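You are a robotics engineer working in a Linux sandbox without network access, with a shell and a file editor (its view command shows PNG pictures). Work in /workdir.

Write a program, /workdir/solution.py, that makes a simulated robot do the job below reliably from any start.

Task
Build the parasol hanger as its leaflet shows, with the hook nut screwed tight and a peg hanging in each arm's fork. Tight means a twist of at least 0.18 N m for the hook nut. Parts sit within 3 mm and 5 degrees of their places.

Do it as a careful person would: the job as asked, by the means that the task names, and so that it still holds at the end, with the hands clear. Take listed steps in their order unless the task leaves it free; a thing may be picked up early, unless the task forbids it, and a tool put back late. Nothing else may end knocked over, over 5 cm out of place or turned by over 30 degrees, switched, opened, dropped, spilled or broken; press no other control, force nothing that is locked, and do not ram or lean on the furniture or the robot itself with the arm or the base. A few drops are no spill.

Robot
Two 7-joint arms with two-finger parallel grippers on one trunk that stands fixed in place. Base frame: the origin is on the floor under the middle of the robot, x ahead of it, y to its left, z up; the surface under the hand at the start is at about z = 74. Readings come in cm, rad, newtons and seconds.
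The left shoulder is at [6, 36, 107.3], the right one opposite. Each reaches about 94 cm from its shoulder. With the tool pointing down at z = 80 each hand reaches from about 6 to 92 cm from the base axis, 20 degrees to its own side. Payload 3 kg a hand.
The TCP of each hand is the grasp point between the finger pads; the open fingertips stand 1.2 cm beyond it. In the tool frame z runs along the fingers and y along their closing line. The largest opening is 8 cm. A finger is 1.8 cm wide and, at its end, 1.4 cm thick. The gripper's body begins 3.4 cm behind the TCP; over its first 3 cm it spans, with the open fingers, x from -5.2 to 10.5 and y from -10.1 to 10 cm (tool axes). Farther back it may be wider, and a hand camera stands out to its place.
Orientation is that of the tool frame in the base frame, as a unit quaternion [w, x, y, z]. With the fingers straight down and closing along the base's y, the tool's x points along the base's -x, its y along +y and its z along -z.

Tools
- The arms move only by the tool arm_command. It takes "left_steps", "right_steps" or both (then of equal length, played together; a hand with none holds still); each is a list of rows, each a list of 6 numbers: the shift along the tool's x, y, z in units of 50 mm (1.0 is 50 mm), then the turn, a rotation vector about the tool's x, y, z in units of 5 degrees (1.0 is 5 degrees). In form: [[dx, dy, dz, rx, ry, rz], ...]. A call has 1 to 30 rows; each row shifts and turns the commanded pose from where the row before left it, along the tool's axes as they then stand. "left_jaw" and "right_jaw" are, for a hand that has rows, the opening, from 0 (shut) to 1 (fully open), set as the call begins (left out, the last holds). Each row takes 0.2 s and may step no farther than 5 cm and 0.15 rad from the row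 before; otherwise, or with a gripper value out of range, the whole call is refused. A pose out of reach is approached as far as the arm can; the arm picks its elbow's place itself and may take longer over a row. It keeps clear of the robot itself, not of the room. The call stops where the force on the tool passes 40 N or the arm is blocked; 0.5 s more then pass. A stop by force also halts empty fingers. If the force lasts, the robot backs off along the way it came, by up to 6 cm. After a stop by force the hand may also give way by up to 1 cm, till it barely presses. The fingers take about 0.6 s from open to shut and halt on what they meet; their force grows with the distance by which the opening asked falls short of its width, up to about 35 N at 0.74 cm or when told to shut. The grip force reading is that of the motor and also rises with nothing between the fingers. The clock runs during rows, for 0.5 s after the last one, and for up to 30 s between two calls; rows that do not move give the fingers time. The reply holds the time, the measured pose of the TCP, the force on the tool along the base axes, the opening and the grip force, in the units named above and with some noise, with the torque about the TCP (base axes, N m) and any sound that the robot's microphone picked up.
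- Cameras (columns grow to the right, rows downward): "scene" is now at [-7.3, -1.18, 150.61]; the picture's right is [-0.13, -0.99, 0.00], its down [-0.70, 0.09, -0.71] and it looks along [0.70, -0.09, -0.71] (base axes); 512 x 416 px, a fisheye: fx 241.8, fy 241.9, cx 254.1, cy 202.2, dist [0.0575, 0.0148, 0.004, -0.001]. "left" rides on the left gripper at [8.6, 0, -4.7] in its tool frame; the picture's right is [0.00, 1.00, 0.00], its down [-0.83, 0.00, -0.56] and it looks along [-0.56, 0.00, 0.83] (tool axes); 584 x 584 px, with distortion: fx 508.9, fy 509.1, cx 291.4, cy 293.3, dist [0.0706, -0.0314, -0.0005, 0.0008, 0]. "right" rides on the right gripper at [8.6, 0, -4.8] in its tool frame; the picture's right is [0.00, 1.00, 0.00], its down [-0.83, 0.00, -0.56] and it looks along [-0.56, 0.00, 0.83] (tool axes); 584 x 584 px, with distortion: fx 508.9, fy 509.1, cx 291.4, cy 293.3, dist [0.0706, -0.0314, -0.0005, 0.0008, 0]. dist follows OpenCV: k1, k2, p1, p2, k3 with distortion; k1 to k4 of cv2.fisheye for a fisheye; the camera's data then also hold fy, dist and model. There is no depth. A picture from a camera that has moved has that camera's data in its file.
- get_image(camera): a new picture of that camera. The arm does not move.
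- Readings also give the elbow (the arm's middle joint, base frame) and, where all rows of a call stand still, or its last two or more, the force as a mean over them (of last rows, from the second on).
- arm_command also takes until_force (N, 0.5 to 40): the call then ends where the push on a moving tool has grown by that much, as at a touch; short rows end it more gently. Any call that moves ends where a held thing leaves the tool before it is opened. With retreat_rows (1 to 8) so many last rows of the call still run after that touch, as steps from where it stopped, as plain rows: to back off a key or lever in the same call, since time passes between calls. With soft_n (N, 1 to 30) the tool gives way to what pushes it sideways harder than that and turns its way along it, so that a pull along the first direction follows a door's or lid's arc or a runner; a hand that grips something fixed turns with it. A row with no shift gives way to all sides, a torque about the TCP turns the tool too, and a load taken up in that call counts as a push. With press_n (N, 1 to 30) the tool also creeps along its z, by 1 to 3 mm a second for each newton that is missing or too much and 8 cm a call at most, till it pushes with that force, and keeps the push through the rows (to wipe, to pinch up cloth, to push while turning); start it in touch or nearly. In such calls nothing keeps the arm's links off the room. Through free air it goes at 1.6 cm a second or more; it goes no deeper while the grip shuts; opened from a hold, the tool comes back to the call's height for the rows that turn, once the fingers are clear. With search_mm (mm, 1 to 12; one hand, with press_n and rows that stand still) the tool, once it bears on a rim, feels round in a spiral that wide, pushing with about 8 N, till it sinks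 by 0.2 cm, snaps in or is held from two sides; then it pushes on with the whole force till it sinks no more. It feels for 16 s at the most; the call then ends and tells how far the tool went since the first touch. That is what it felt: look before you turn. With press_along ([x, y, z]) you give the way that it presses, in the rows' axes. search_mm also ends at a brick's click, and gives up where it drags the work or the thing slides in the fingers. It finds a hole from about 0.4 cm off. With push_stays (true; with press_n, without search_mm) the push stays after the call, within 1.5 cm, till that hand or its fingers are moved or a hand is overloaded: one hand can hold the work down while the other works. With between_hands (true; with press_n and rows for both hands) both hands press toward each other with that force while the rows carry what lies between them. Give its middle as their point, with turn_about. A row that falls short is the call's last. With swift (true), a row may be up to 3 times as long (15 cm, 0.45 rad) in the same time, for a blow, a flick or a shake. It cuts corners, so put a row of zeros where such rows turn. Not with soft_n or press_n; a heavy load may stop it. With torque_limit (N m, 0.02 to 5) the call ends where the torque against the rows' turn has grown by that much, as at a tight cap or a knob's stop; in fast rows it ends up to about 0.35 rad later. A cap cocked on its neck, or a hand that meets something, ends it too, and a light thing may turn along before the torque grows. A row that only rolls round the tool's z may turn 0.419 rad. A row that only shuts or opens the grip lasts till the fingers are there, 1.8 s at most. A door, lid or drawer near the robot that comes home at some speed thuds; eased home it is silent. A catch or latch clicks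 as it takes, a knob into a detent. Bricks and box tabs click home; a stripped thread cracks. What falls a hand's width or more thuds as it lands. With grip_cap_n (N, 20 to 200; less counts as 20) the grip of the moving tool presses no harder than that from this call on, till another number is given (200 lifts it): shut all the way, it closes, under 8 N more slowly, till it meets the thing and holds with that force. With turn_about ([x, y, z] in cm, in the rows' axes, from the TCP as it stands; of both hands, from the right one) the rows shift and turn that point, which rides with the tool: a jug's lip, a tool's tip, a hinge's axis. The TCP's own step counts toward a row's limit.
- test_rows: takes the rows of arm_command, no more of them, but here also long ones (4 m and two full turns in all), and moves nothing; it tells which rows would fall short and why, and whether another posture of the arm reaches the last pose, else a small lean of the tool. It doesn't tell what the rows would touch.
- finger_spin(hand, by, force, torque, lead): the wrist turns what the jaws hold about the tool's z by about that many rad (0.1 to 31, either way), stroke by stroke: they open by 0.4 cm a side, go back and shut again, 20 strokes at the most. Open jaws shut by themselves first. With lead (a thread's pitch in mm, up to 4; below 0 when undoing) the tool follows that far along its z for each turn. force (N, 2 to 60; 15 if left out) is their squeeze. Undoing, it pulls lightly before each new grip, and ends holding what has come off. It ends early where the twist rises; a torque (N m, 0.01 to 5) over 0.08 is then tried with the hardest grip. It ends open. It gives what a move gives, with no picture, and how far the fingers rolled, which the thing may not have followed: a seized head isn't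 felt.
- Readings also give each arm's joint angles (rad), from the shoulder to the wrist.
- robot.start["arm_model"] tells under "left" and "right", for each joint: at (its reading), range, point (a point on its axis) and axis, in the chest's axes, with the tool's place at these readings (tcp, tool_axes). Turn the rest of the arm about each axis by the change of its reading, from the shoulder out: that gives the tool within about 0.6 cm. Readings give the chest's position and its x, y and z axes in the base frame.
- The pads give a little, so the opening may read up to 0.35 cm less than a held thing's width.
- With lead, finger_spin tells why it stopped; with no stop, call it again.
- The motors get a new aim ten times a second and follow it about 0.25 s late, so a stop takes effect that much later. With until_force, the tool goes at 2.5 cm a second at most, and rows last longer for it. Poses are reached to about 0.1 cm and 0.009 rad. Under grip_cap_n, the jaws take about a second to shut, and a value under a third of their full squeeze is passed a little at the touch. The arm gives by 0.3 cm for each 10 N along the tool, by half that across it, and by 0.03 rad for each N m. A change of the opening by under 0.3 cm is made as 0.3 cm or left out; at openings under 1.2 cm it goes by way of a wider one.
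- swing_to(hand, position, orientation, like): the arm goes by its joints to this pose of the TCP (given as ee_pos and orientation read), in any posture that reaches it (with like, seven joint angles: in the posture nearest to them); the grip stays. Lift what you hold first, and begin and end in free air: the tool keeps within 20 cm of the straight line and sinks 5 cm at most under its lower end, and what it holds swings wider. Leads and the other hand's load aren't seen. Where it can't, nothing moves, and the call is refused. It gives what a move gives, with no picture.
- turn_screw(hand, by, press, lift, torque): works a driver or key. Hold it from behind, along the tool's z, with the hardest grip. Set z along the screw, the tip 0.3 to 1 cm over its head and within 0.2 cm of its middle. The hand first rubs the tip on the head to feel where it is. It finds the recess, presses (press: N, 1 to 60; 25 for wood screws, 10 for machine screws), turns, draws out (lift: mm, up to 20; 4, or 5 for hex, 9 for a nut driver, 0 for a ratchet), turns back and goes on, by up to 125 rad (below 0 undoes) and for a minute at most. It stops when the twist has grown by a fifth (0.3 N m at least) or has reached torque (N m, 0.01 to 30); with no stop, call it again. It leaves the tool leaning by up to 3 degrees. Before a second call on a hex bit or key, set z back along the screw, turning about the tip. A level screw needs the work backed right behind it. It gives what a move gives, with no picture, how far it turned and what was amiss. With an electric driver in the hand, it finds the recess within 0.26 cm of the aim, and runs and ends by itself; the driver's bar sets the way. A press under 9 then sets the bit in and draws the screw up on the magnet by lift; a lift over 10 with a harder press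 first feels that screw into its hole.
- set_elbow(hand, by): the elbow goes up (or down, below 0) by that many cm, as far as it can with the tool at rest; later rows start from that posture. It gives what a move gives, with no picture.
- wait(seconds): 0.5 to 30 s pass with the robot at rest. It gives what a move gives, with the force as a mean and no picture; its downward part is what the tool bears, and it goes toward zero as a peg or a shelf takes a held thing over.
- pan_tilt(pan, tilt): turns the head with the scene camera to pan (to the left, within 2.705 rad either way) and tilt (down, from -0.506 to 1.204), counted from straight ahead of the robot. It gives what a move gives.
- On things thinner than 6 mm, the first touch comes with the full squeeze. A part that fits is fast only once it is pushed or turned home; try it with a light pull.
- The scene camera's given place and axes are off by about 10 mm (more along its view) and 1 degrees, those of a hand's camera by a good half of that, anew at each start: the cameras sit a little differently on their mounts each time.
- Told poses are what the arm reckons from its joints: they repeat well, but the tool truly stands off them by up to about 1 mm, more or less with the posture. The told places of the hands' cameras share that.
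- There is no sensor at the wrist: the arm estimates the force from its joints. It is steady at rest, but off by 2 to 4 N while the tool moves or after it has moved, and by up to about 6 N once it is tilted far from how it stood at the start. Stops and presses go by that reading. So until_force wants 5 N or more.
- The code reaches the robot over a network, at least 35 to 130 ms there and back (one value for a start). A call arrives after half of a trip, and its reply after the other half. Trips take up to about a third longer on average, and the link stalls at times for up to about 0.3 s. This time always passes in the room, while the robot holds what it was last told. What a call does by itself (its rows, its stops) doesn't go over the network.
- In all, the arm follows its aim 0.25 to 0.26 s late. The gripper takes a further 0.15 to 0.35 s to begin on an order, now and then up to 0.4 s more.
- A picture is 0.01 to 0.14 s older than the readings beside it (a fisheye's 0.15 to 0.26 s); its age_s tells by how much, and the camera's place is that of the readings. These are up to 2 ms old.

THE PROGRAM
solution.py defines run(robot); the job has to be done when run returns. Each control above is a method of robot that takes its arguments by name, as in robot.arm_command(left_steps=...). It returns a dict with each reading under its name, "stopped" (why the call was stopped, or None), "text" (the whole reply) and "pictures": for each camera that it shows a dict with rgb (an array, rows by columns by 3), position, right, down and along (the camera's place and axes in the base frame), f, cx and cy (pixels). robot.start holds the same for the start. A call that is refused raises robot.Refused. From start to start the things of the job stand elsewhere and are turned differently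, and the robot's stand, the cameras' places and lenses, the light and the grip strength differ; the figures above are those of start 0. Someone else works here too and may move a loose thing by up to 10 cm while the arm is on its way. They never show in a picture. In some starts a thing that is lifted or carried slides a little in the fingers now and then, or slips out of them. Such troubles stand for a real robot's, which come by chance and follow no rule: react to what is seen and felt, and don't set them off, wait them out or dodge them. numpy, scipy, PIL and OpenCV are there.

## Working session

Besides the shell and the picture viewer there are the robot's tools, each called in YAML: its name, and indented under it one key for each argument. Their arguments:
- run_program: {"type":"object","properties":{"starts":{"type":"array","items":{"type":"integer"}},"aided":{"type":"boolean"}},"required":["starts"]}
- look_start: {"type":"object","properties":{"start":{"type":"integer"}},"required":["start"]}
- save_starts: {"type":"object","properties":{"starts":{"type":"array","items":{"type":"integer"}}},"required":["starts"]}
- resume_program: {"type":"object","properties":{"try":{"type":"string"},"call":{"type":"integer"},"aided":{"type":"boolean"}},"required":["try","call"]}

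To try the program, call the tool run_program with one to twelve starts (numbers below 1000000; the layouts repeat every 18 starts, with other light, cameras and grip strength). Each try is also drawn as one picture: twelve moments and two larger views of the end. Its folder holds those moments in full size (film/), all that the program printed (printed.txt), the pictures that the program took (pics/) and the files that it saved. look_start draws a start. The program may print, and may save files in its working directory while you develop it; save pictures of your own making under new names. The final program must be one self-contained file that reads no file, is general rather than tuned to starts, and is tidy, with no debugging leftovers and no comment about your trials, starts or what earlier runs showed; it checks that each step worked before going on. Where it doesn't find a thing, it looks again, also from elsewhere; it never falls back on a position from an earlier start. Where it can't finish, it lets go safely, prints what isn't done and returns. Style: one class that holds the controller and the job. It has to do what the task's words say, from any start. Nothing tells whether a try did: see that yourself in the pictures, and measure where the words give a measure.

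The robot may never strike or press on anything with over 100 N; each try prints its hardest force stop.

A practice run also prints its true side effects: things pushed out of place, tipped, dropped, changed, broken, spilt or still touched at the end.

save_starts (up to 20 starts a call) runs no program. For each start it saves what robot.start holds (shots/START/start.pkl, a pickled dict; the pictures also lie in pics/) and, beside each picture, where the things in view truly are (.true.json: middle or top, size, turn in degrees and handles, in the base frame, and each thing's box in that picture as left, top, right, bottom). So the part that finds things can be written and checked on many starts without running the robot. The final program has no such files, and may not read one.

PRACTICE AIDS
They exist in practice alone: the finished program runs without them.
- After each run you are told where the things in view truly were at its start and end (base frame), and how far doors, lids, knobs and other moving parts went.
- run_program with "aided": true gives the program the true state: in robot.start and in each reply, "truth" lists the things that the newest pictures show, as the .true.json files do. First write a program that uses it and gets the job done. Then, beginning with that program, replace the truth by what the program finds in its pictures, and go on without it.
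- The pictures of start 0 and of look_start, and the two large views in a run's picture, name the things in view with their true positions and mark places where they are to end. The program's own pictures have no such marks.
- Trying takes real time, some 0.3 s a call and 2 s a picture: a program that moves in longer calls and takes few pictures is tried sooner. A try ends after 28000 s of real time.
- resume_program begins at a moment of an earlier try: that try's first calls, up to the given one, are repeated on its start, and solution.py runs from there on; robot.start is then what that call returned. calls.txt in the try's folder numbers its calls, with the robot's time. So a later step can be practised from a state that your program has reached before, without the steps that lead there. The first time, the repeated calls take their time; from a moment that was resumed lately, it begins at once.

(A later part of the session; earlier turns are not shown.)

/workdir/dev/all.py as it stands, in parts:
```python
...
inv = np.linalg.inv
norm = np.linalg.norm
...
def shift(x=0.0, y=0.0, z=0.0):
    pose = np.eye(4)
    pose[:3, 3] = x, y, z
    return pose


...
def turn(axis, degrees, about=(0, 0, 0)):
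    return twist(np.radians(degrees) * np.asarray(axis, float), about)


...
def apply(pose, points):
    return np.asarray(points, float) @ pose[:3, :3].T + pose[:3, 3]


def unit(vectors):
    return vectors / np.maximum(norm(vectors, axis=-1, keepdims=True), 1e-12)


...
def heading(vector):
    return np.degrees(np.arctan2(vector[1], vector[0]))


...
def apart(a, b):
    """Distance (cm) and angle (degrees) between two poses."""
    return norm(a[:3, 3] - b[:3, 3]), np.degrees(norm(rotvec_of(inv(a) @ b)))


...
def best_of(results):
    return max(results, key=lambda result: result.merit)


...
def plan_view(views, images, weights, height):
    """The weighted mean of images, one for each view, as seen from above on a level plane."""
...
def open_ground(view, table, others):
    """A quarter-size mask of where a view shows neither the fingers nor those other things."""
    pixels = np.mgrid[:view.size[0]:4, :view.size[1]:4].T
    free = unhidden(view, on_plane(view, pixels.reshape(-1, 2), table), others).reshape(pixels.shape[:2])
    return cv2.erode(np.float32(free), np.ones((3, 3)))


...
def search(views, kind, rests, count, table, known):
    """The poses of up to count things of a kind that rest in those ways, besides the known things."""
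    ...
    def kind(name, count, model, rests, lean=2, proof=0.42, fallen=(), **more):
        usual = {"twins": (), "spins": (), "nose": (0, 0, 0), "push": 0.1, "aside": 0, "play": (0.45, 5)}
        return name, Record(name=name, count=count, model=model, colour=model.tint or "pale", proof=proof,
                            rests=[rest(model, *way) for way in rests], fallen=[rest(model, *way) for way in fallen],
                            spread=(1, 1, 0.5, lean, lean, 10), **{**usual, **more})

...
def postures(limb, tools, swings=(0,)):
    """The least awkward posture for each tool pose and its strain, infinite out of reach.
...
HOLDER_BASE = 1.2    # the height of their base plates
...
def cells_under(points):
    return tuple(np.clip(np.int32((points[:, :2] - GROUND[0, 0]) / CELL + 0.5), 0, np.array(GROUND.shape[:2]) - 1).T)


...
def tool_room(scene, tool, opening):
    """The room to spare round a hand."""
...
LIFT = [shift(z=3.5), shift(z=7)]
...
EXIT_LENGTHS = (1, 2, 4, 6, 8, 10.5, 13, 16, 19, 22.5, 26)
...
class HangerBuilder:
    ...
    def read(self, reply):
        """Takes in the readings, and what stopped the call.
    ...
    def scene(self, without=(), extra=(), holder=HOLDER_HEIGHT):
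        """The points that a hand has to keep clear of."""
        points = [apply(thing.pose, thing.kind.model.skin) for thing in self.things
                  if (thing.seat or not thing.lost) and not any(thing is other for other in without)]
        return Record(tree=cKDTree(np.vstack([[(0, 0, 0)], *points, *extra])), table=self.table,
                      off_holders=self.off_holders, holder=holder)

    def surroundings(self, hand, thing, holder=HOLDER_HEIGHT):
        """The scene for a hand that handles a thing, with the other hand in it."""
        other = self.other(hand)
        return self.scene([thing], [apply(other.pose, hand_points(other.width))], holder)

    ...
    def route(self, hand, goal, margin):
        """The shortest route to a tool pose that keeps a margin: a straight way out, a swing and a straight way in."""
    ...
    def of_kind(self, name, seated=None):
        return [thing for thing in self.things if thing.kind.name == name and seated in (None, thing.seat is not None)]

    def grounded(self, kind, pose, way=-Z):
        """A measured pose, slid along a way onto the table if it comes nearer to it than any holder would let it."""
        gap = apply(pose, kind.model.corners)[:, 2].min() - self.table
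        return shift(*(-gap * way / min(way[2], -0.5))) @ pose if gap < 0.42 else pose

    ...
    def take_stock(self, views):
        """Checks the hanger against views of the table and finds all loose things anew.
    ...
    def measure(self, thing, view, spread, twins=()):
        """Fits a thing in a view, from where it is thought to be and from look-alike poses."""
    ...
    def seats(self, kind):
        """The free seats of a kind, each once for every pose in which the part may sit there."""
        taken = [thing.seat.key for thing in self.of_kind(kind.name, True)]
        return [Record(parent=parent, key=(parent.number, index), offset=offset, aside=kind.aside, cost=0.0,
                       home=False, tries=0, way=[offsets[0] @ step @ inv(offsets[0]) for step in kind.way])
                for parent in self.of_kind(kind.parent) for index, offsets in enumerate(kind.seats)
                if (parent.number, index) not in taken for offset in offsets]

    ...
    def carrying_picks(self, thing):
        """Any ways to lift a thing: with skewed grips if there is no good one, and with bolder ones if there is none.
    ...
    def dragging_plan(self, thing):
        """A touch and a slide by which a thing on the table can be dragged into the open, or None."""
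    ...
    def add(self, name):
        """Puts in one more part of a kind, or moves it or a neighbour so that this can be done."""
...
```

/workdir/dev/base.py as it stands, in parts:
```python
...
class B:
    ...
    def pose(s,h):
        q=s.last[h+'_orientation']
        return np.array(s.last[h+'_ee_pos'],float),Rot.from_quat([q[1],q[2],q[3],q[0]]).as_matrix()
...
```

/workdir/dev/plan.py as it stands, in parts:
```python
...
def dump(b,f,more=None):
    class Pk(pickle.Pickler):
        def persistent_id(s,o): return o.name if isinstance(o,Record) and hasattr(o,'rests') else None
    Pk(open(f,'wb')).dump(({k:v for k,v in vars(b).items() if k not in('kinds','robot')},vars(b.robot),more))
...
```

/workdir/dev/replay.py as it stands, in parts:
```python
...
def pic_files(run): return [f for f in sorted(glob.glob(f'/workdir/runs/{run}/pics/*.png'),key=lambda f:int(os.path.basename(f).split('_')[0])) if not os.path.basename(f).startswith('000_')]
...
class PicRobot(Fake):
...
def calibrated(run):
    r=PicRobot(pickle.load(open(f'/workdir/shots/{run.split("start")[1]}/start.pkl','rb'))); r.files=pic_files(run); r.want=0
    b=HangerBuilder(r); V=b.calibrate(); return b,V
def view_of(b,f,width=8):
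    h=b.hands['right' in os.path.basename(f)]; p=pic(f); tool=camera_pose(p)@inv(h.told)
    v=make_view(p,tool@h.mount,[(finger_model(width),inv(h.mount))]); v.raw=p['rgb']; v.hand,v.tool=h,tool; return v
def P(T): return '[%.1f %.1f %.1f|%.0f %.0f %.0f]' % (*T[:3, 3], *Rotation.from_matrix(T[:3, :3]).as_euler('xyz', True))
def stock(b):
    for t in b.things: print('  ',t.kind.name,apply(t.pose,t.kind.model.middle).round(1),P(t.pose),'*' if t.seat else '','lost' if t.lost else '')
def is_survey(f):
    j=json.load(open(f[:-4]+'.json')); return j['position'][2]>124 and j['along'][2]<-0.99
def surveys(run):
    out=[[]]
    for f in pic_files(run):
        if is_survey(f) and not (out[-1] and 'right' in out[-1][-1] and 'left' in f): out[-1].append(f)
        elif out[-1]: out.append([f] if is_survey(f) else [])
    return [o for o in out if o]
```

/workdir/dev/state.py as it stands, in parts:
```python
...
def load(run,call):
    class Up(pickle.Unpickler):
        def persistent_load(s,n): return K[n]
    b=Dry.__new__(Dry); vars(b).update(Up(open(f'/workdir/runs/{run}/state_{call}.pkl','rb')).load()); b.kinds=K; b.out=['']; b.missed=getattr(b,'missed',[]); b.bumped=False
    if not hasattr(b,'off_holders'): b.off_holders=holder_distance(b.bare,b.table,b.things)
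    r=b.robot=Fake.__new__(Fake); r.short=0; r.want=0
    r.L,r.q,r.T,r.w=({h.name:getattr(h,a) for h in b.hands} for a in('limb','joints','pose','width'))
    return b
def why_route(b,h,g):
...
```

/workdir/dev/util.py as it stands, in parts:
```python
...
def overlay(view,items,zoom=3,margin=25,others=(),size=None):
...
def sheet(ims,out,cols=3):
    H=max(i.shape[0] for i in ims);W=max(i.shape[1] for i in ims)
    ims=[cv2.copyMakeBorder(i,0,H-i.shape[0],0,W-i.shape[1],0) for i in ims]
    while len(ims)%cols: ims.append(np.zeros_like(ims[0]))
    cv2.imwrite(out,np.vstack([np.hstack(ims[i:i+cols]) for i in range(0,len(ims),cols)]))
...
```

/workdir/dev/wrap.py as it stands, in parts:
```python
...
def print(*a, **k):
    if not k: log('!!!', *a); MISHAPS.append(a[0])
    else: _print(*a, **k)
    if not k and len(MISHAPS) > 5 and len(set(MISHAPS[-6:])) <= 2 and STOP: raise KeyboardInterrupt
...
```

View /workdir/v/a.png

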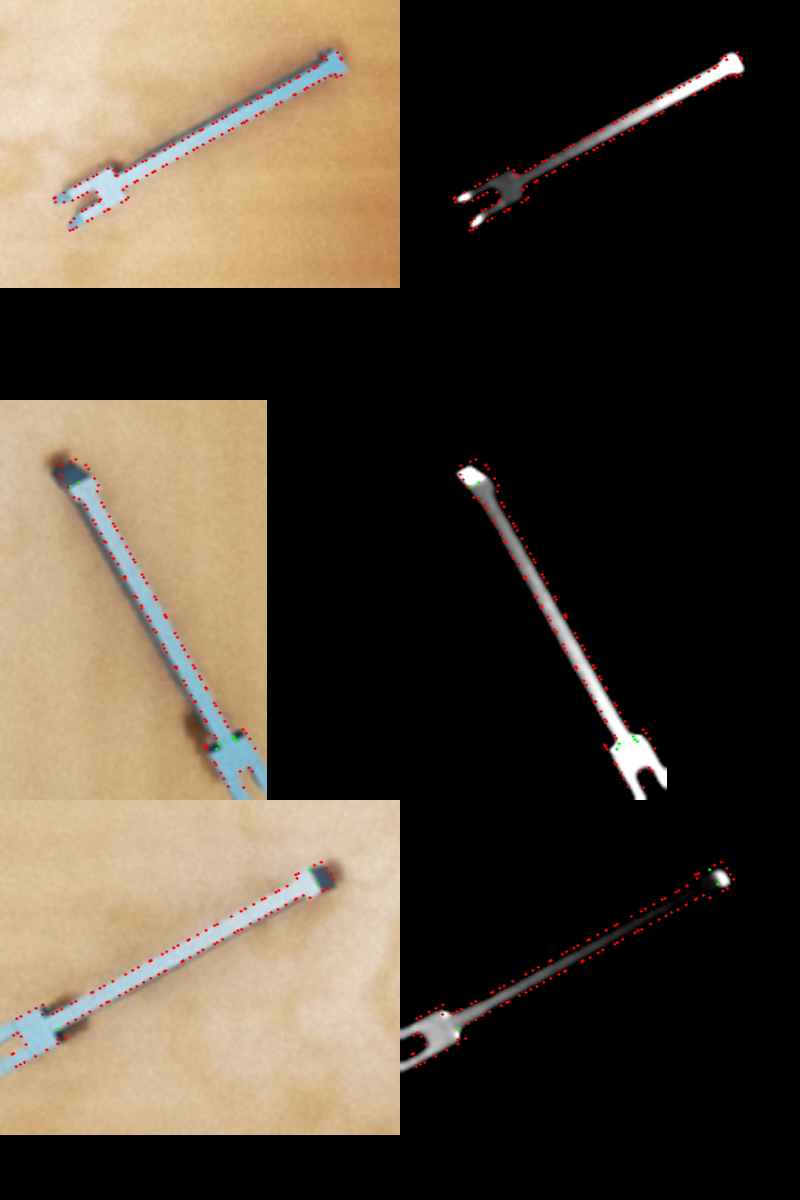

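```bash
cd /workdir; export OMP_NUM_THREADS=1 OPENBLAS_NUM_THREADS=1; cat dev/refit.py; cat > /tmp/a.py <<'EOF'
exec(open('/workdir/dev/replay.py').read())
b,V=calibrated('031_start207')
k=b.kinds['arm']; S=surveys('031_start207')
f0=fit
def fit(views,model,guess,*a,**kw):
    r=f0(views,model,guess,*a,**kw)
    if model is k.model and norm(apply(r.pose,model.middle)[:2]-(36.2,34))<5: print('   fit',len(views),P(guess),'->',P(r.pose),round(r.support,2),r.count)
    return r
for s in [S[0]]+S[4:8]:
    W=[view_of(b,f) for f in s]; print(s[0][-14:])
    masks=[open_ground(v,b.table,[]) for v in W]; way=k.rests[0]
    col,seen=plan_view(W,[v.tints['blue'] for v in W],masks,b.table+way.height)
    sc=np.max([cv2.filter2D(col,-1,st) for st in way.stencils],0); c=cells_under(np.array([[36.2,34]])); print(' peak',sc[c[0][0]-6:c[0][0]+6,c[1][0]-6:c[1][0]+6].max())
    print(' found',[apply(p,k.model.middle).round().tolist() for p in search(W,k,k.rests,8 if s is S[0] else 1,b.table,[])])
EOF
time python /tmp/a.py
```

```text
"""refit.py KIND RUN... : runs measure() again on the dumped views"""
exec(open('/workdir/dev/util.py').read()); K=make_kinds()
b=HangerBuilder.__new__(HangerBuilder); b.table=74.05
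for run in sys.argv[2:]:
    d=dump_of(run); out=[]
    for f in d['fits']:
        k=K[f['kind']]; pick=not f['held'] and tuple(f['spread'])==k.spread
        if f['held'] or not eval(sys.argv[1]): continue
        v=view_from(d['views'][f['views'][0]]); b.things=[Record(kind=K[n],pose=T,lost=False) for n,T in f['others']]
        r=b.measure(Record(kind=k,pose=f['before']),v,f['spread'],k.twins if pick else ())
        if abs(r.support-f['support'])>.03 or not close(r.pose,f['pose'],.1,2): out.append('%d %s %.2f>%.2f (%.2f %.0f)'%(f['call'],k.name,f['support'],r.support,*apart(r.pose,f['pose'])))
    print(run,'; '.join(out),flush=True)
1.3863592147827148
s/011_left.png
 peak 0.28468406
   fit 2 [40.0 27.7 73.9|0 0 120] -> [39.3 27.7 74.3|9 -1 118] 0.33 187
   fit 2 [33.0 39.9 73.9|0 0 -60] -> [33.0 39.8 74.4|-9 -0 -62] 0.22 194
   fit 2 [32.0 40.1 74.9|-94 0 -66] -> [31.7 39.7 74.7|-95 -5 -64] 0.16 170
   fit 2 [34.0 40.8 74.9|94 0 -60] -> [34.2 41.0 74.4|88 -9 -60] 0.16 165
   fit 2 [38.7 27.1 74.9|94 0 120] -> [38.3 26.5 75.4|94 -3 117] 0.18 176
   fit 2 [40.7 27.8 74.9|-94 0 114] -> [40.9 28.2 74.5|-99 -8 115] 0.14 180
   fit 3 [39.3 27.7 74.3|9 -1 118] -> [39.3 27.7 73.7|10 -1 118] 0.26 488
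   fit 3 [33.0 39.8 74.4|-9 -0 -62] -> [32.8 40.2 73.3|-11 -3 -63] 0.17 504
   fit 3 [38.3 26.5 75.4|94 -3 117] -> [38.5 26.5 75.5|98 -0 118] 0.14 461
 found [[48.0, -2.0, 75.0], [77.0, 10.0, 75.0], [61.0, 35.0, 76.0], [80.0, 5.0, 75.0], [53.0, -24.0, 76.0], [44.0, 16.0, 75.0], [61.0, 42.0, 75.0]]
s/738_left.png
 peak 0.28866807
   fit 2 [40.0 27.7 73.9|0 0 120] -> [39.3 27.7 74.1|9 -2 117] 0.34 190
   fit 2 [33.0 39.9 73.9|0 0 -60] -> [32.9 40.4 74.2|-3 -1 -62] 0.2 191
   fit 2 [32.0 40.1 74.9|-94 0 -66] -> [31.7 39.8 75.1|-96 -1 -64] 0.15 166
   fit 2 [34.0 40.8 74.9|94 0 -60] -> [34.5 41.2 75.9|89 -1 -62] 0.19 162
   fit 2 [38.7 27.1 74.9|94 0 120] -> [38.3 26.5 75.6|97 -4 117] 0.19 171
   fit 2 [40.4 28.1 74.9|-94 0 114] -> [41.3 28.0 75.5|-93 -4 117] 0.15 181
   fit 3 [39.3 27.7 74.1|9 -2 117] -> [39.4 27.8 73.6|10 -1 118] 0.24 479
   fit 3 [34.5 41.2 75.9|89 -1 -62] -> [34.3 41.7 75.1|91 -3 -62] 0.15 418
   fit 3 [32.9 40.4 74.2|-3 -1 -62] -> [32.8 40.2 73.3|-11 -4 -63] 0.2 467
 found []
s/782_left.png
 peak 0.12981825
 found []
s/826_left.png
 peak 0.37488058
   fit 2 [39.7 28.0 73.9|0 0 120] -> [39.2 27.7 74.3|14 -1 118] 0.37 210
   fit 2 [33.0 39.6 73.9|0 0 -60] -> [32.9 39.6 74.5|-14 0 -62] 0.23 208
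   fit 2 [32.0 40.1 74.9|-94 0 -66] -> [32.0 39.9 76.0|-100 6 -67] 0.1 184
   fit 2 [34.0 40.8 74.9|94 0 -60] -> [34.0 40.9 74.2|84 -7 -60] 0.2 183
   fit 2 [38.4 27.1 74.9|94 0 120] -> [38.2 26.5 75.7|100 -4 117] 0.16 186
   fit 2 [40.4 27.8 74.9|-94 0 114] -> [40.8 28.1 74.8|-110 -5 116] 0.17 205
   fit 3 [39.2 27.7 74.3|14 -1 118] -> [39.2 27.8 73.7|14 -3 118] 0.25 487
   fit 3 [32.9 39.6 74.5|-14 0 -62] -> [32.9 39.8 74.7|-11 5 -63] 0.16 521
   fit 3 [34.0 40.9 74.2|84 -7 -60] -> [34.0 41.0 74.4|86 -7 -59] 0.14 456
   fit 2 [39.7 28.0 73.9|0 0 120] -> [39.2 27.7 74.3|14 -1 118] 0.37 210
   fit 2 [33.0 39.6 73.9|0 0 -60] -> [32.9 39.6 74.5|-14 0 -62] 0.23 208
   fit 2 [32.0 40.1 74.9|-94 0 -66] -> [32.0 39.9 76.0|-100 6 -67] 0.1 184
   fit 2 [34.0 40.8 74.9|94 0 -60] -> [34.0 40.9 74.2|84 -7 -60] 0.2 183
   fit 2 [38.4 27.1 74.9|94 0 120] -> [38.2 26.5 75.7|100 -4 117] 0.16 186
   fit 2 [40.4 27.8 74.9|-94 0 114] -> [40.8 28.1 74.8|-110 -5 116] 0.17 205
   fit 3 [39.2 27.7 74.3|14 -1 118] -> [39.2 27.8 73.7|14 -3 118] 0.25 487
   fit 3 [32.9 39.6 74.5|-14 0 -62] -> [32.9 39.8 74.7|-11 5 -63] 0.16 521
   fit 3 [34.0 40.9 74.2|84 -7 -60] -> [34.0 41.0 74.4|86 -7 -59] 0.14 456
 found []
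s/870_left.png
 peak 0.22947867
 found []
real	1m40.921s
user	1m40.176s
sys	0m0.987s
```

```bash
cd /workdir; export OMP_NUM_THREADS=1 OPENBLAS_NUM_THREADS=1; cat > /tmp/a.py <<'EOF'
exec(open('/workdir/dev/replay.py').read())
run='031_start205'
print([(os.path.basename(s[0])[:-4],len(s)) for s in surveys(run)])
for f in pic_files(run):
    if not is_survey(f):
        j=json.load(open(f[:-4]+'.json')); print(os.path.basename(f)[:-4],np.round(np.array(j['position'])+14*np.array(j['along'])).astype(int).tolist(),end='; ')
EOF
python /tmp/a.py; tail -12 runs/031_start205/calls.txt
```

```text
1.0350887775421143
[('011_left', 10), ('527_left', 10), ('599_left', 10), ('645_left', 10), ('702_left', 10), ('747_left', 10), ('793_left', 10), ('838_left', 10), ('894_left', 10), ('939_left', 10), ('984_left', 10), ('1040_left', 10), ('1096_left', 10)]
057_right [62, -3, 102]; 060_right [62, -3, 102]; 069_left [62, 5, 102]; 073_left [62, 5, 102]; 081_left [53, 9, 76]; 090_left [36, 0, 76]; 097_left [36, 0, 76]; 108_right [63, 18, 76]; 119_right [52, 15, 83]; 125_left [51, 15, 92]; 138_left [31, -16, 81]; 145_left [31, -17, 81]; 154_left [84, 19, 77]; 165_left [28, 12, 77]; 172_left [27, 12, 77]; 180_left [74, 13, 77]; 196_left [63, 30, 77]; 203_left [63, 30, 77]; 212_right [82, -35, 77]; 224_right [42, -14, 76]; 230_right [42, -14, 76]; 240_left [80, 4, 78]; 252_right [81, -4, 77]; 263_left [77, 19, 90]; 271_left [67, 1, 90]; 276_left [66, 1, 87]; 281_left [66, 1, 89]; 288_left [53, 42, 77]; 299_left [68, 1, 92]; 304_left [68, 1, 86]; 309_left [68, 1, 90]; 316_left [41, 9, 76]; 327_left [61, 1, 88]; 331_left [61, 1, 87]; 338_left [61, 1, 88]; 342_left [61, 1, 86]; 348_left [61, 1, 90]; 355_left [36, 0, 76]; 366_left [62, -2, 88]; 371_left [63, -2, 86]; 376_left [62, -2, 90]; 385_right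 [54, 20, 77]; 393_right [66, 6, 88]; 398_right [66, 6, 86]; 403_right [67, 6, 90]; 409_right [48, 22, 78]; 420_right [63, 4, 88]; 425_right [63, 5, 86]; 430_right [63, 5, 90]; 438_left [63, 32, 76]; 448_left [71, 1, 88]; 453_left [71, 1, 86]; 458_left [71, 1, 90]; 467_right [42, -30, 76]; 478_right [69, 4, 88]; 482_right [70, 4, 86]; 488_right [70, 4, 90]; 498_left [42, -13, 76]; 509_left [66, -4, 88]; 513_left [66, -4, 86]; 519_left [66, -4, 90]; 569_right [77, -16, 83]; 584_right [40, -3, 82]; 590_right [40, -3, 82]; 1141_left [82, 21, 76]; 1077 2494.6 s arm_command
1078 2495.6 s wait
1079 2495.7 s get_image
1080 2497.1 s arm_command
1081 2499.4 s arm_command
1082 2500.6 s arm_command
1083 2502.1 s arm_command
1084 2504.6 s wait
1085 2510.6 s wait
1086 2517.4 s wait
1087 2523.5 s wait
1088 2530.0 s wait
```

```bash
cd /workdir; python - <<'EOF'
import cv2,glob,numpy as np
d='/workdir/runs/031_start205/pics/'
f=['019_left','240_left','252_right']+[x.split('/')[-1][:-4] for x in sorted(glob.glob(d+'5[23]*_left.png'))[2:3]]+[x.split('/')[-1][:-4] for x in sorted(glob.glob(d+'11[01]*_left.png'))[1:2]]+['1141_left']
ims=[cv2.resize(cv2.imread(d+x+'.png'),(500,500),interpolation=cv2.INTER_AREA) for x in f]
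for im,n in zip(ims,f): cv2.putText(im,n,(5,20),0,.6,(0,255,255),2)
cv2.imwrite('/workdir/v/a.png',np.vstack([np.hstack(ims[:3]),np.hstack(ims[3:])]))
EOF
```

```text
(no output)
```

View /workdir/v/a.png

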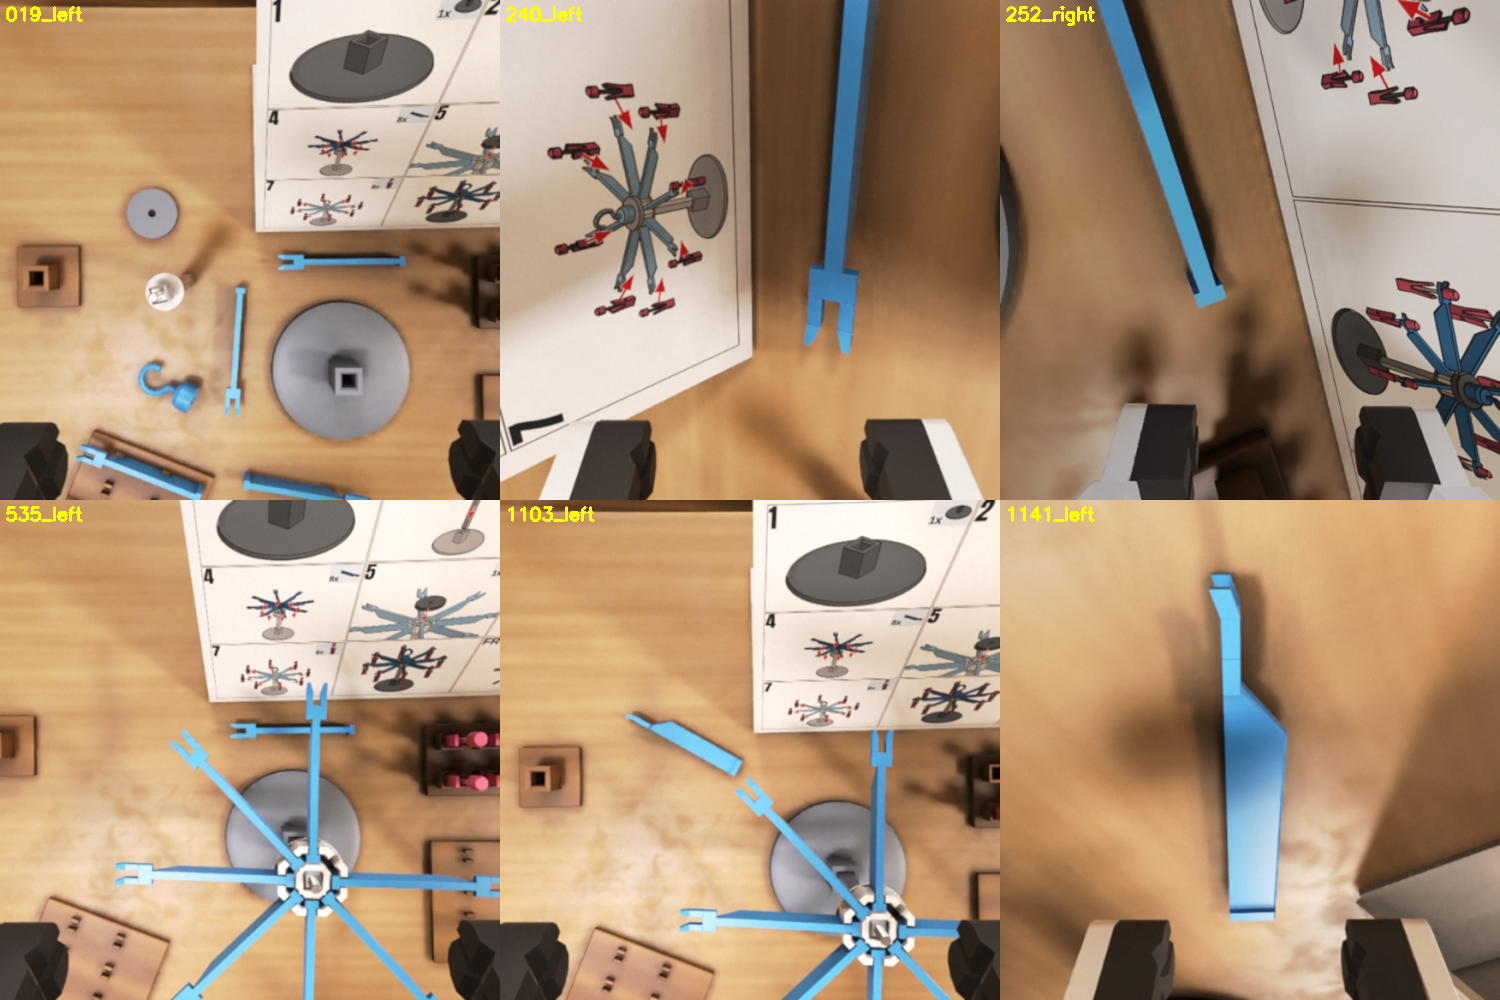

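```bash
cd /workdir; export OMP_NUM_THREADS=1 OPENBLAS_NUM_THREADS=1; cat >> dev/replay.py <<'EOF'
def keep(b,f):
    class Pk(pickle.Pickler):
        def persistent_id(s,o): return o.name if isinstance(o,Record) and hasattr(o,'rests') else None
    with open(f,'wb') as o: Pk(o).dump(({k:v for k,v in vars(b).items() if k not in('kinds','robot')},{k:v for k,v in vars(b.robot).items() if k!='start'}))
def restore(f,cls=HangerBuilder):
    class Up(pickle.Unpickler):
        def persistent_load(s,n): return K[n]
    v,r=Up(open(f,'rb')).load(); b=cls.__new__(cls); vars(b).update(v); b.kinds=K; b.robot=PicRobot.__new__(PicRobot); vars(b.robot).update(r); b.out=['']; return b
EOF
cat > /tmp/a.py <<'EOF'
exec(open('/workdir/dev/replay.py').read())
run='031_start'+A[0]
b,V=calibrated(run); b.take_stock(V); print(b.table); stock(b); keep(b,f'/tmp/b{A[0]}.pkl')
EOF
(python /tmp/a.py 205 > /tmp/o205 & python /tmp/a.py 202 > /tmp/o202; wait); cat /tmp/o205
cat > /tmp/c.py <<'EOF'
exec(open('/workdir/dev/replay.py').read())
b=restore('/tmp/b205.pkl'); d='/workdir/runs/031_start205/pics/'
th=min(b.of_kind('arm'),key=lambda t:norm(apply(t.pose,t.kind.model.middle)[:2]-(80,2)))
b.things=[t for t in b.things if t is th or t.kind.name in('leaflet','foot','post','peg')]
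def show():
    ps=b.carrying_picks(th); print(P(th.pose),len(ps),[(p.hand.name,round(p.cost,1),P(p.grip.entry),round(p.grip.opening,1),round(tool_room(b.scene([th]),th.pose@p.grip.entry,p.grip.opening),2)) for p in ps[:4]]); return ps
for f in('240_left','252_right'):
    ps=show(); v=view_of(b,d+f+'.png',6); p=min(ps,key=lambda p:sum(apart(LIFT[-1]@th.pose@p.grip.entry,v.tool)))
    print(f,'tool',P(v.tool),'nearest pick',apart(LIFT[-1]@th.pose@p.grip.entry,v.tool),p.grip.opening)
    r=b.measure(th,v,th.kind.spread,th.kind.twins); print('  measured',P(r.pose),r.support,r.count,np.sqrt(r.covariance.diagonal())*[1,1,1,57,57,57])
    b.failed.append(v.tool); th.pose=b.grounded(th.kind,r.pose,unit(apply(r.pose,th.kind.model.middle)-v.camera[:3,3])); print('  room',tool_room(b.scene([th],holder=HOLDER_BASE),th.pose@p.grip.entry,p.grip.opening))
show(); t=time.time(); pl=b.dragging_plan(th); print('drag',pl and (pl[0].hand.name,pl[0].cost,pl[1]),time.time()-t)
EOF
time python /tmp/c.py
```

```text
1.1576294898986816
74.115924074985
   leaflet [ 92.2 -10.   87.4] [82.5 -10.2 74.1|-0 0 1]  
   foot [66.   1.  76.6] [66.0 1.0 74.1|0 0 91]  
   arm [68.4 13.  75.3] [75.5 12.5 74.1|-1 -0 176]  
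   arm [ 77.8 -36.9  75.2] [84.8 -35.9 74.1|0 -0 -172]  
   arm [78.5  1.1 75.2] [78.5 -6.0 74.1|-0 0 90]  
   arm [52.4  5.1 75.3] [53.6 12.1 74.1|-0 -1 -99]  
   arm [42.1  5.7 75.2] [40.4 12.5 74.1|-1 0 -77]  
   arm [ 44.1 -26.4  75.2] [40.5 -32.5 74.1|-1 0 59]  
   arm [55.1 23.5 76.4] [52.7 16.9 75.0|-2 -2 69]  
   arm [48.4 26.  76.9] [45.9 19.3 76.0|-4 2 68]  
   nut [64.2 21.  75.3] [62.8 17.9 75.8|-99 -10 -22]  
   peg [ 77.3 -16.7  78.5] [77.3 -16.7 74.7|0 -0 89]  
   peg [ 72.8 -16.7  78.5] [72.8 -16.7 74.7|0 -0 90]  
   peg [ 77.4 -29.3  78.7] [77.4 -29.2 74.9|-1 -1 89]  
   peg [ 77.3 -25.1  78.7] [77.3 -25.0 74.9|-0 -1 88]  
   peg [ 72.9 -25.2  78.6] [72.8 -25.1 74.8|1 -0 88]  
   peg [ 77.3 -20.9  78.6] [77.3 -20.9 74.8|-0 -0 91]  
   peg [ 72.9 -20.9  78.5] [72.8 -20.9 74.7|0 -1 90]  
   peg [ 73.  -29.3  78.7] [73.0 -29.3 74.9|0 -0 86]  
   disc [84.  22.7 74.6] [84.0 22.7 74.1|0 1 18]  
   hub [55.1 42.2 75.4] [55.1 42.2 74.2|0 1 6]  
   post [76.4 18.9 83.2] [76.6 19.0 74.1|1 -2 12]  
1.169248342514038
[78.5 -6.0 74.1|-0 0 90] 29 [('left', np.float64(10.3), '[12.0 0.4 2.9|-158 -11 175]', np.float64(4.3), np.float64(0.5)), ('left', np.float64(10.6), '[12.1 0.4 2.8|-158 0 165]', np.float64(4.5), np.float64(0.57)), ('right', np.float64(11.0), '[12.1 0.4 2.8|-158 0 165]', np.float64(4.5), np.float64(0.57)), ('right', np.float64(11.1), '[4.4 0.3 2.5|-164 -23 -157]', np.float64(3.9), np.float64(0.51))]
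240_left tool [78.0 6.1 84.0|-157 -11 -94] nearest pick (np.float64(0.07007564564377072), np.float64(0.3278511441774107)) 4.28
  measured [78.8 -6.2 74.2|-9 -0 90] 0.72476727 363 [0.03  0.062 0.167 1.493 0.363 0.29 ]
  room -0.3175924878159663
[78.8 -6.2 74.1|-9 -0 90] 30 [('right', np.float64(9.4), '[0.4 0.1 2.5|172 -9 -13]', np.float64(3.5), np.float64(0.02)), ('left', np.float64(9.9), '[9.5 0.1 2.5|171 -7 -28]', np.float64(3.7), np.float64(0.39)), ('right', np.float64(9.9), '[4.4 0.1 2.5|-171 -8 -152]', np.float64(3.7), np.float64(0.38)), ('right', np.float64(10.1), '[2.3 0.1 2.5|171 -21 -11]', np.float64(3.0), np.float64(0.02))]
252_right tool [78.4 -5.7 83.6|163 -12 79] nearest pick (np.float64(0.19294539547201225), np.float64(0.204322115758553)) 3.4624550120789763
  measured [78.6 -5.7 76.5|179 0 90] 0.91122556 315 [0.009 0.102 0.173 1.998 0.262 0.113]
  room -1.0
[78.6 -5.7 76.5|179 0 90] 0 []
drag ('left', np.float64(0.7240888986449715), array([1.389, 7.878, 0.   ])) 16.35755681991577
real	0m37.095s
user	0m36.671s
sys	0m0.219s
```

```bash
cd /workdir; export OMP_NUM_THREADS=1 OPENBLAS_NUM_THREADS=1; cat > /tmp/c.py <<'EOF'
exec(open('/workdir/dev/replay.py').read())
b=restore('/tmp/b205.pkl'); d='/workdir/runs/031_start205/pics/'
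th=min(b.of_kind('arm'),key=lambda t:norm(apply(t.pose,t.kind.model.middle)[:2]-(80,2))); T0=th.pose; m=th.kind.model
b.things=[t for t in b.things if t is th or t.kind.name in('leaflet','foot','post','peg')]; ims=[]
for f in('240_left','252_right'):
    v=view_of(b,d+f+'.png',4.3)
    r=b.measure(th,v,th.kind.spread,th.kind.twins); print('  measured',P(r.pose),r.support,r.count,r.merit); th.pose=r.pose
    ims.append(overlay(v,[(m,r.pose)],size=560))
    r=best_of(fit([v],m,shift(dx)@T0,(1,1,.2,.5,.5,5),reach=14) for dx in(-.2,0,.2)); print('  level',P(r.pose),r.support,r.count,r.merit)
    ims.append(overlay(v,[(m,r.pose)],size=560))
sheet(ims,'v/a.png',4)
EOF
time python /tmp/c.py
```

```text
0.9492917060852051
  measured [78.8 -6.2 74.2|-9 -0 90] 0.72476727 363 9.645531323773998
  level [78.5 -6.2 74.2|-0 0 90] 0.7229734 486 10.426891566397005
  measured [78.6 -5.7 74.5|-1 1 90] 0.93091166 302 11.832983059000142
  level [78.6 -5.8 74.3|-1 0 90] 0.9425656 315 12.29182038788874
real	0m2.985s
user	0m2.686s
sys	0m0.230s
```

View /workdir/v/a.png

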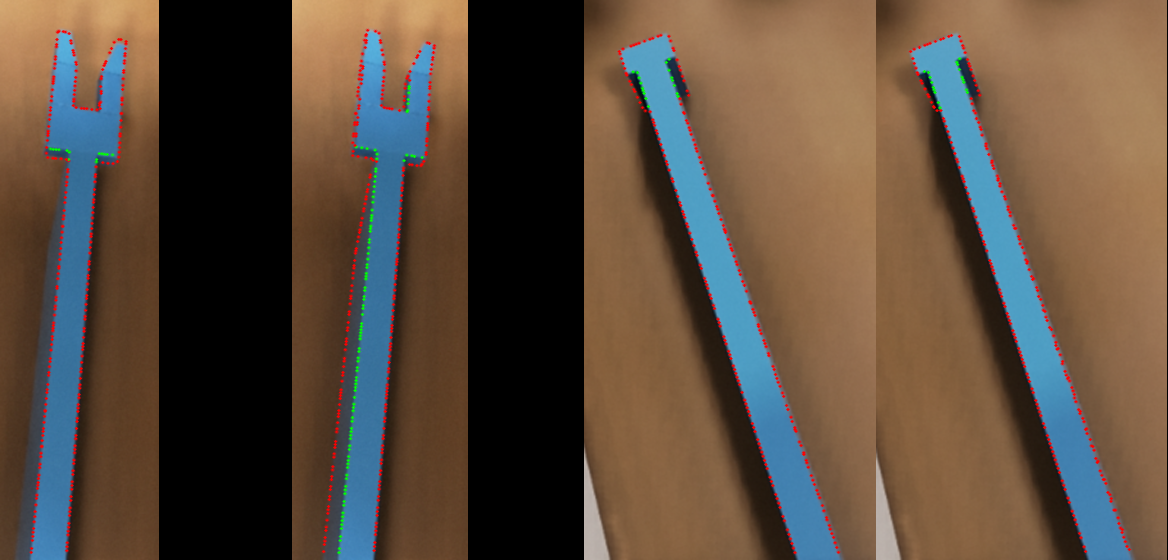

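```bash
cd /workdir; export OMP_NUM_THREADS=1 OPENBLAS_NUM_THREADS=1; cat > /tmp/c.py <<'EOF'
exec(open('/workdir/dev/replay.py').read())
b=restore('/tmp/b205.pkl'); run='031_start205'; d=f'/workdir/runs/{run}/pics/'
# put the hanger together in the model
def seat_at(name,heading_):
    th=b.of_kind(name,False)[0]; s=min(b.seats(th.kind),key=lambda s:abs((heading((s.parent.pose@s.offset)[:3,0])-heading_+180)%360-180)); th.seat=s; s.home=True; th.pose=s.parent.pose@s.offset
seat_at('post',-90); seat_at('hub',178)
for a in (178,-137,133,88,43,-92,-2): seat_at('arm',a)
keep(b,'/tmp/b205h.pkl')
b.take_stock([view_of(b,f) for f in surveys(run)[-1]]); stock(b)
keep(b,'/tmp/b205s.pkl')
EOF
time python /tmp/c.py | grep -v peg; sed -n 1040,1088p runs/031_start205/calls.txt | tr '\n' ';'
```

```text
0.9966025352478027
   leaflet [ 92.2 -10.   87.4] [82.5 -10.2 74.1|-0 0 1]  
   foot [66.   1.  76.7] [66.0 1.0 74.3|0 0 90]  
   arm [57.5  1.  90.7] [64.5 1.1 89.5|0 -0 -180] * 
   arm [60.  -5.  90.7] [65.0 -0.0 89.5|-0 -0 -135] * 
   arm [59.9  7.1 90.7] [65.0 2.1 89.5|0 -0 135] * 
   arm [66.   9.6 90.7] [66.0 2.6 89.5|0 0 90] * 
   arm [72.1  7.2 90.6] [67.1 2.1 89.5|0 0 45] * 
   arm [66.1 -7.5 90.7] [66.0 -0.4 89.5|-0 -0 -90] * 
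   arm [74.6  1.1 90.6] [67.5 1.1 89.5|-0 0 0] * 
   hub [66.   1.1 90.4] [66.0 1.1 89.2|0 -0 -180] * 
   post [66.   1.1 84.5] [66.0 1.0 75.4|-0 -0 -90] * 
   arm [81.  18.9 74.9] [78.5 12.1 74.7|-92 -2 61]  
   nut [ 30.9 -16.   77.6] [30.9 -16.0 74.1|-0 -0 133]  
   disc [30.9 10.9 74.7] [30.9 10.8 74.2|-2 2 -4]  
1040 2412.1 s swing_to;1041 2413.1 s wait;1042 2413.1 s get_image;1043 2415.1 s swing_to;1044 2416.9 s swing_to;1045 2418.0 s wait;1046 2418.0 s get_image;1047 2420.8 s swing_to;1048 2421.9 s wait;1049 2421.9 s get_image;1050 2423.7 s swing_to;1051 2425.4 s swing_to;1052 2427.1 s swing_to;1053 2429.4 s swing_to;1054 2430.4 s wait;1055 2430.5 s get_image;1056 2433.5 s swing_to;1057 2436.4 s swing_to;1058 2437.4 s wait;1059 2437.6 s get_image;1060 2439.5 s swing_to;1061 2440.6 s wait;1062 2440.6 s get_image;1063 2442.6 s swing_to;1064 2444.5 s swing_to;1065 2445.5 s wait;1066 2445.6 s get_image;1067 2448.3 s swing_to;1068 2449.3 s wait;1069 2449.4 s get_image;1070 2475.0 s wait;1071 2482.5 s swing_to;1072 2484.1 s swing_to;1073 2485.2 s arm_command;1074 2487.1 s swing_to;1075 2488.9 s swing_to;1076 2491.4 s swing_to;1077 2494.6 s arm_command;1078 2495.6 s wait;1079 2495.7 s get_image;1080 2497.1 s arm_command;1081 2499.4 s arm_command;1082 2500.6 s arm_command;1083 2502.1 s arm_command;1084 2504.6 s wait;1085 2510.6 s wait;1086 2517.4 s wait;1087 2523.5 s wait;1088 2530.0 s wait;
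real	0m32.183s
user	0m31.858s
sys	0m0.428s
```

```bash
cd /workdir; export OMP_NUM_THREADS=1 OPENBLAS_NUM_THREADS=1; cat > /tmp/d.py <<'EOF'
exec(open('/workdir/dev/replay.py').read())
for run in ('031_start202','031_start200'):
  print(run,[(os.path.basename(s[0])[:-4],len(s)) for s in surveys(run)][:12])
  for f in pic_files(run):
    if not is_survey(f):
        j=json.load(open(f[:-4]+'.json')); print(os.path.basename(f)[:-4],np.round(np.array(j['position'])+14*np.array(j['along'])).astype(int).tolist(),end='; ')
  print()
EOF
python /tmp/d.py
```

```text
0.8742978572845459
031_start202 [('009_left', 10), ('223_left', 10), ('302_left', 10), ('348_left', 10), ('392_left', 10), ('437_left', 10), ('482_left', 10), ('526_left', 10), ('570_left', 10), ('614_left', 10), ('659_left', 10), ('703_left', 10)]
056_right [67, -19, 102]; 059_right [67, -19, 102]; 069_left [67, -11, 102]; 072_left [67, -11, 102]; 084_right [67, -28, 77]; 093_right [39, -16, 76]; 100_right [39, -16, 76]; 107_right [84, -3, 77]; 117_right [40, 4, 77]; 124_right [40, 5, 77]; 130_right [90, -14, 77]; 144_right [52, 16, 85]; 149_left [51, 16, 90]; 165_left [49, -29, 81]; 172_left [49, -29, 81]; 177_left [78, 3, 77]; 191_left [50, 8, 76]; 198_left [49, 9, 76]; 207_right [79, 1, 76]; 266_right [78, 0, 76]; 275_right [37, 11, 76]; 281_right [37, 11, 76]; 289_left [79, 35, 90]; 
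031_start200 [('009_left', 10), ('165_left', 10), ('680_left', 10), ('736_left', 10), ('780_left', 10), ('837_left', 10), ('919_left', 10), ('1002_left', 10), ('1056_left', 10), ('1555_left', 4)]
057_right [57, -2, 102]; 060_right [57, -2, 102]; 069_left [57, 6, 102]; 073_left [57, 6, 102]; 081_left [73, 17, 76]; 091_left [36, -10, 76]; 098_left [36, -10, 76]; 103_left [42, 5, 76]; 114_left [28, -1, 76]; 121_left [28, -2, 76]; 127_left [61, 37, 76]; 138_left [25, 10, 76]; 145_left [25, 11, 76]; 152_left [55, -25, 77]; 210_right [78, -2, 78]; 222_right [35, 5, 78]; 228_right [35, 5, 78]; 237_left [76, 9, 76]; 245_left [31, -19, 76]; 252_left [31, -19, 76]; 261_left [85, 31, 77]; 274_left [53, 40, 77]; 280_left [53, 41, 77]; 286_left [53, -18, 76]; 298_right [40, -26, 76]; 307_right [56, -40, 76]; 314_right [56, -40, 76]; 318_right [51, -39, 76]; 329_right [51, -5, 84]; 335_left [50, -7, 90]; 354_left [62, 45, 78]; 360_left [62, 45, 78]; 366_left [75, 33, 90]; 377_left [61, 2, 90]; 381_left [61, 2, 86]; 386_left [61, 2, 88]; 391_left [53, 41, 77]; 401_left [61, 3, 92]; 405_left [61, 3, 86]; 410_left [61, 3, 90]; 420_right [35, 21, 76]; 430_right [61, 6, 88]; 434_right [61, 6, 86]; 439_right [61, 6, 90]; 445_right [25, 13, 76]; 456_right [65, -2, 88]; 460_right [64, -2, 86]; 465_right [64, -2, 90]; 472_right [69, -41, 77]; 480_left [61, 46, 77]; 496_left [56, 1, 88]; 500_left [56, 1, 86]; 506_left [56, 1, 90]; 515_right [35, -2, 76]; 525_right [65, 5, 88]; 529_right [64, 4, 86]; 534_right [64, 4, 90]; 546_left [27, -2, 77]; 556_left [61, -4, 88]; 560_left [61, -4, 86]; 565_left [61, -4, 90]; 575_right [75, -43, 77]; 580_right [69, -41, 77]; 592_right [57, 5, 89]; 596_right [58, 5, 87]; 601_right [58, 5, 90]; 611_left [33, -20, 76]; 616_left [33, -20, 76]; 627_left [51, 5, 92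]; 634_right [50, 7, 97]; 649_right [58, -2, 89]; 653_right [58, -1, 87]; 660_right [58, -2, 89]; 664_right [58, -2, 87]; 669_right [58, -1, 90]; 724_right [52, -20, 76]; 823_right [53, -20, 76]; 879_right [53, -23, 77]; 890_right [31, 4, 76]; 894_right [29, 2, 76]; 900_right [28, 2, 76]; 904_right [30, 2, 76]; 962_right [30, -1, 76]; 967_right [29, -2, 77]; 978_right [66, 1, 88]; 986_right [28, 3, 78]; 992_right [28, 3, 81]; 1044_left [27, 10, 77]; 1097_right [25, 7, 77]; 1109_right [37, 15, 84]; 1114_left [38, 13, 88]; 1134_left [28, -14, 77]; 1140_left [28, -14, 77]; 1145_left [28, -13, 76]; 1159_left [68, 1, 88]; 1163_left [68, 1, 86]; 1168_left [68, 1, 90]; 1176_left [39, -9, 77]; 1186_left [58, -1, 93]; 1190_left [58, -1, 89]; 1195_left [58, -1, 92]; 1206_right [37, 5, 76]; 1218_right [54, -5, 92]; 1224_left [51, -5, 100]; 1237_left [60, 1, 96]; 1241_left [60, 1, 93]; 1285_left [60, 1, 97]; 1293_right [72, -29, 83]; 1306_right [46, 2, 93]; 1312_right [46, 2, 87]; 1318_right [46, 2, 91]; 1325_right [76, -29, 83]; 1336_right [50, -9, 93]; 1341_right [50, -8, 87]; 1347_right [50, -8, 91]; 1352_right [73, -20, 83]; 1362_right [48, 16, 93]; 1369_right [52, 13, 93]; 1374_right [51, 12, 87]; 1380_right [51, 12, 91]; 1386_right [78, -17, 84]; 1403_right [74, 13, 94]; 1408_right [74, 13, 88]; 1414_right [74, 13, 92]; 1420_right [72, -27, 84]; 1434_right [62, 18, 94]; 1439_right [62, 18, 94]; 1444_right [61, 18, 88]; 1450_right [61, 18, 92]; 1458_right [77, -25, 83]; 1466_right [60, -14, 94]; 1472_right [60, -14, 87]; 1478_right [60, -14, 91]; 1483_right [78, -13, 84]; 1497_right [78, 0, 95]; 1502_right [78, 0, 88]; 1508_right [78, 1, 92]; 1515_right [74, -15, 83]; 1523_right [74, -13, 94]; 1528_right [70, -9, 87]; 1534_right [69, -9, 91]; 1539_right [70, -9, 93]; 1548_right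 [70, -9, 91]; 
```

```bash
cd /workdir; export OMP_NUM_THREADS=1 OPENBLAS_NUM_THREADS=1; cat > /tmp/c.py <<'EOF'
exec(open('/workdir/dev/replay.py').read())
b=restore('/tmp/b205s.pkl'); run='031_start205'; d=f'/workdir/runs/{run}/pics/'
th=b.of_kind('arm',False)[0]; h=b.hands[0]; v=view_of(b,d+'1141_left.png',4)
r=b.measure(th,v,th.kind.spread,th.kind.twins); th.pose=b.grounded(th.kind,r.pose); print(P(th.pose),r.support,'tool',P(v.tool))
ps=b.carrying_picks(th); print([(p.hand.name,round(p.cost,1),P(LIFT[-1]@th.pose@p.grip.entry)) for p in ps[:5]])
p=min(ps,key=lambda p:sum(apart(LIFT[-1]@th.pose@p.grip.entry,v.tool)))
h.pose=h.aim=LIFT[-1]@th.pose@p.grip.entry; h.held=th; h.grip=p.grip; h.width=p.grip.width-.1; th.pose=h.pose@inv(p.grip.pose); h.joints=postures(h.limb,[h.pose])[0][0]
o=b.hands[1]; o.pose=o.aim=o.rest; o.joints=postures(o.limb,[o.pose])[0][0]
for x in b.hands: b.robot.T[x.name],b.robot.q[x.name],b.robot.w[x.name]=x.pose,x.joints,x.width
keep(b,'/tmp/stuck.pkl')
g=shift(45,25,b.table+45)@turn(Y,180); why_route(b,h,g)
sc=b.surroundings(h,th); load=apply(inv(h.grip.pose),th.kind.model.skin[::2])
for dname,dr in (('up',Z),('back',-h.pose[:3,2])):
    print(dname,[(l,round(tool_room(sc,shift(*(l*dr))@h.pose,h.width),1),round(sc.tree.query(apply(shift(*(l*dr))@h.pose,load))[0].min()-.5,1)) for l in (0,)+EXIT_LENGTHS])
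print(b.route(h,g,.5) is not None)
EOF
time python /tmp/c.py | sed 's/np.float64//g'
```

```text
1.1495282649993896
[78.6 12.1 74.6|-90 -2 60] 0.77998626 tool [81.7 20.1 82.6|178 -0 61]
[('left', (5.2), '[82.0 20.1 82.5|-180 0 60]')]
left from [81.959 20.056 82.534] goal [ 45.     25.    119.116] z [ 0.  0. -1.] x [-1.  0. -0.] cost 2.4429092672804134e-06 q [ 0.272 -0.489  0.002  2.252  0.001  1.378  0.274] now [ 0.216  1.061 -0.015  1.038  0.013  1.048 -1.884]
 out [0, 4, 8] in [0, 4, 8, 13, 19, 26]
 room at in [3, 3, 3, 3, 3, 3] out [(1.0), (2.0), (0.8)]
 limb [(53.6), (53.6), (53.8), (54.0), (54.3), (54.4)] tool [3, 3, 3, 3, 3, 3]
 best swing 0.2708400581368393
up [(0, (1.0), (6.1)), (1, (1.3), (6.6)), (2, (1.7), (6.7)), (4, (2.0), (4.7)), (6, (2.5), (2.7)), (8, 3, (0.8)), (10.5, 3, (-0.0)), (13, 3, (2.0)), (16, 3, (4.9)), (19, 3, (7.9)), (22.5, 3, (11.4)), (26, 3, (14.9))]
back [(0, (1.0), (6.1)), (1, (1.3), (6.6)), (2, (1.6), (6.7)), (4, (2.0), (4.7)), (6, (2.5), (2.7)), (8, 3, (0.8)), (10.5, 3, (0.0)), (13, 3, (2.0)), (16, 3, (4.9)), (19, 3, (7.9)), (22.5, 3, (11.4)), (26, 3, (14.9))]
False
real	0m3.838s
user	0m3.608s
sys	0m0.202s
```

```bash
cd /workdir; export OMP_NUM_THREADS=1 OPENBLAS_NUM_THREADS=1; cat > /tmp/c.py <<'EOF'
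exec(open('/workdir/dev/util.py').read()); import os,json
rows=[]; seen=set()
for run in sorted(glob.glob('/workdir/runs/0*_start*')):
    s=run.split('start')[1].split('_')[0]
    if s in seen: continue
    fs=[f for f in sorted(glob.glob(run+'/pics/0[1-5]*.png'))]
    if len(fs)<10: continue
    seen.add(s)
    for f in fs[:10]:
        rgb=cv2.GaussianBlur(cv2.imread(f)[...,::-1].astype(np.float32),(0,0),.7); r,g,b=cv2.split(rgb); tot=r+g+b+30
        d=np.minimum(b,1.4*g)-r; old=np.clip(d/tot/.1-.3,0,1); new=np.clip(d/np.minimum(tot,825-tot)/.1-.3,0,1)
        far=cv2.dilate(np.uint8(old>.6),np.ones((15,15)))==0
        rows.append((((new>.3)&far).sum(),f,new,old))
        rows.sort(key=lambda x:-x[0]); rows=[r if i<40 else r[:2] for i,r in enumerate(rows)]
print(len(seen),len(rows),[(r[0],r[1].split('runs/')[1].split('/')[0][9:]) for r in rows[:40]])
ims=[]; done=set()
for n,f,new,old in rows[:40]:
    k=f.split('/')[3]
    if k in done or len(done)>=4: continue
    done.add(k); ims+=[cv2.resize(x,(330,330),interpolation=cv2.INTER_AREA) for x in (cv2.imread(f),np.uint8(np.dstack([old*255]*3)),np.uint8(np.dstack([new*255]*3)))]
sheet(ims,'v/a.png',6)
EOF
time python /tmp/c.py | sed 's/np.int64//g'
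```

```text
78 780 [((84311), '207'), ((18142), '207'), ((17564), '116'), ((13560), '68'), ((10757), '18'), ((9869), '207'), ((9354), '207'), ((8268), '0'), ((7893), '0'), ((6875), '0'), ((5012), '38'), ((4934), '38'), ((3290), '38'), ((3055), '10'), ((2500), '3'), ((2360), '5'), ((2311), '10'), ((2311), '20'), ((2247), '59'), ((2094), '38'), ((2048), '16'), ((1973), '119'), ((1963), '23'), ((1933), '70'), ((1912), '81'), ((1819), '16'), ((1816), '116'), ((1757), '205'), ((1747), '29'), ((1726), '15'), ((1684), '82'), ((1650), '69'), ((1609), '2'), ((1605), '97'), ((1579), '200'), ((1523), '92'), ((1521), '74'), ((1474), '114'), ((1405), '35'), ((1380), '72')]
real	0m22.965s
user	0m20.306s
sys	0m1.587s
```

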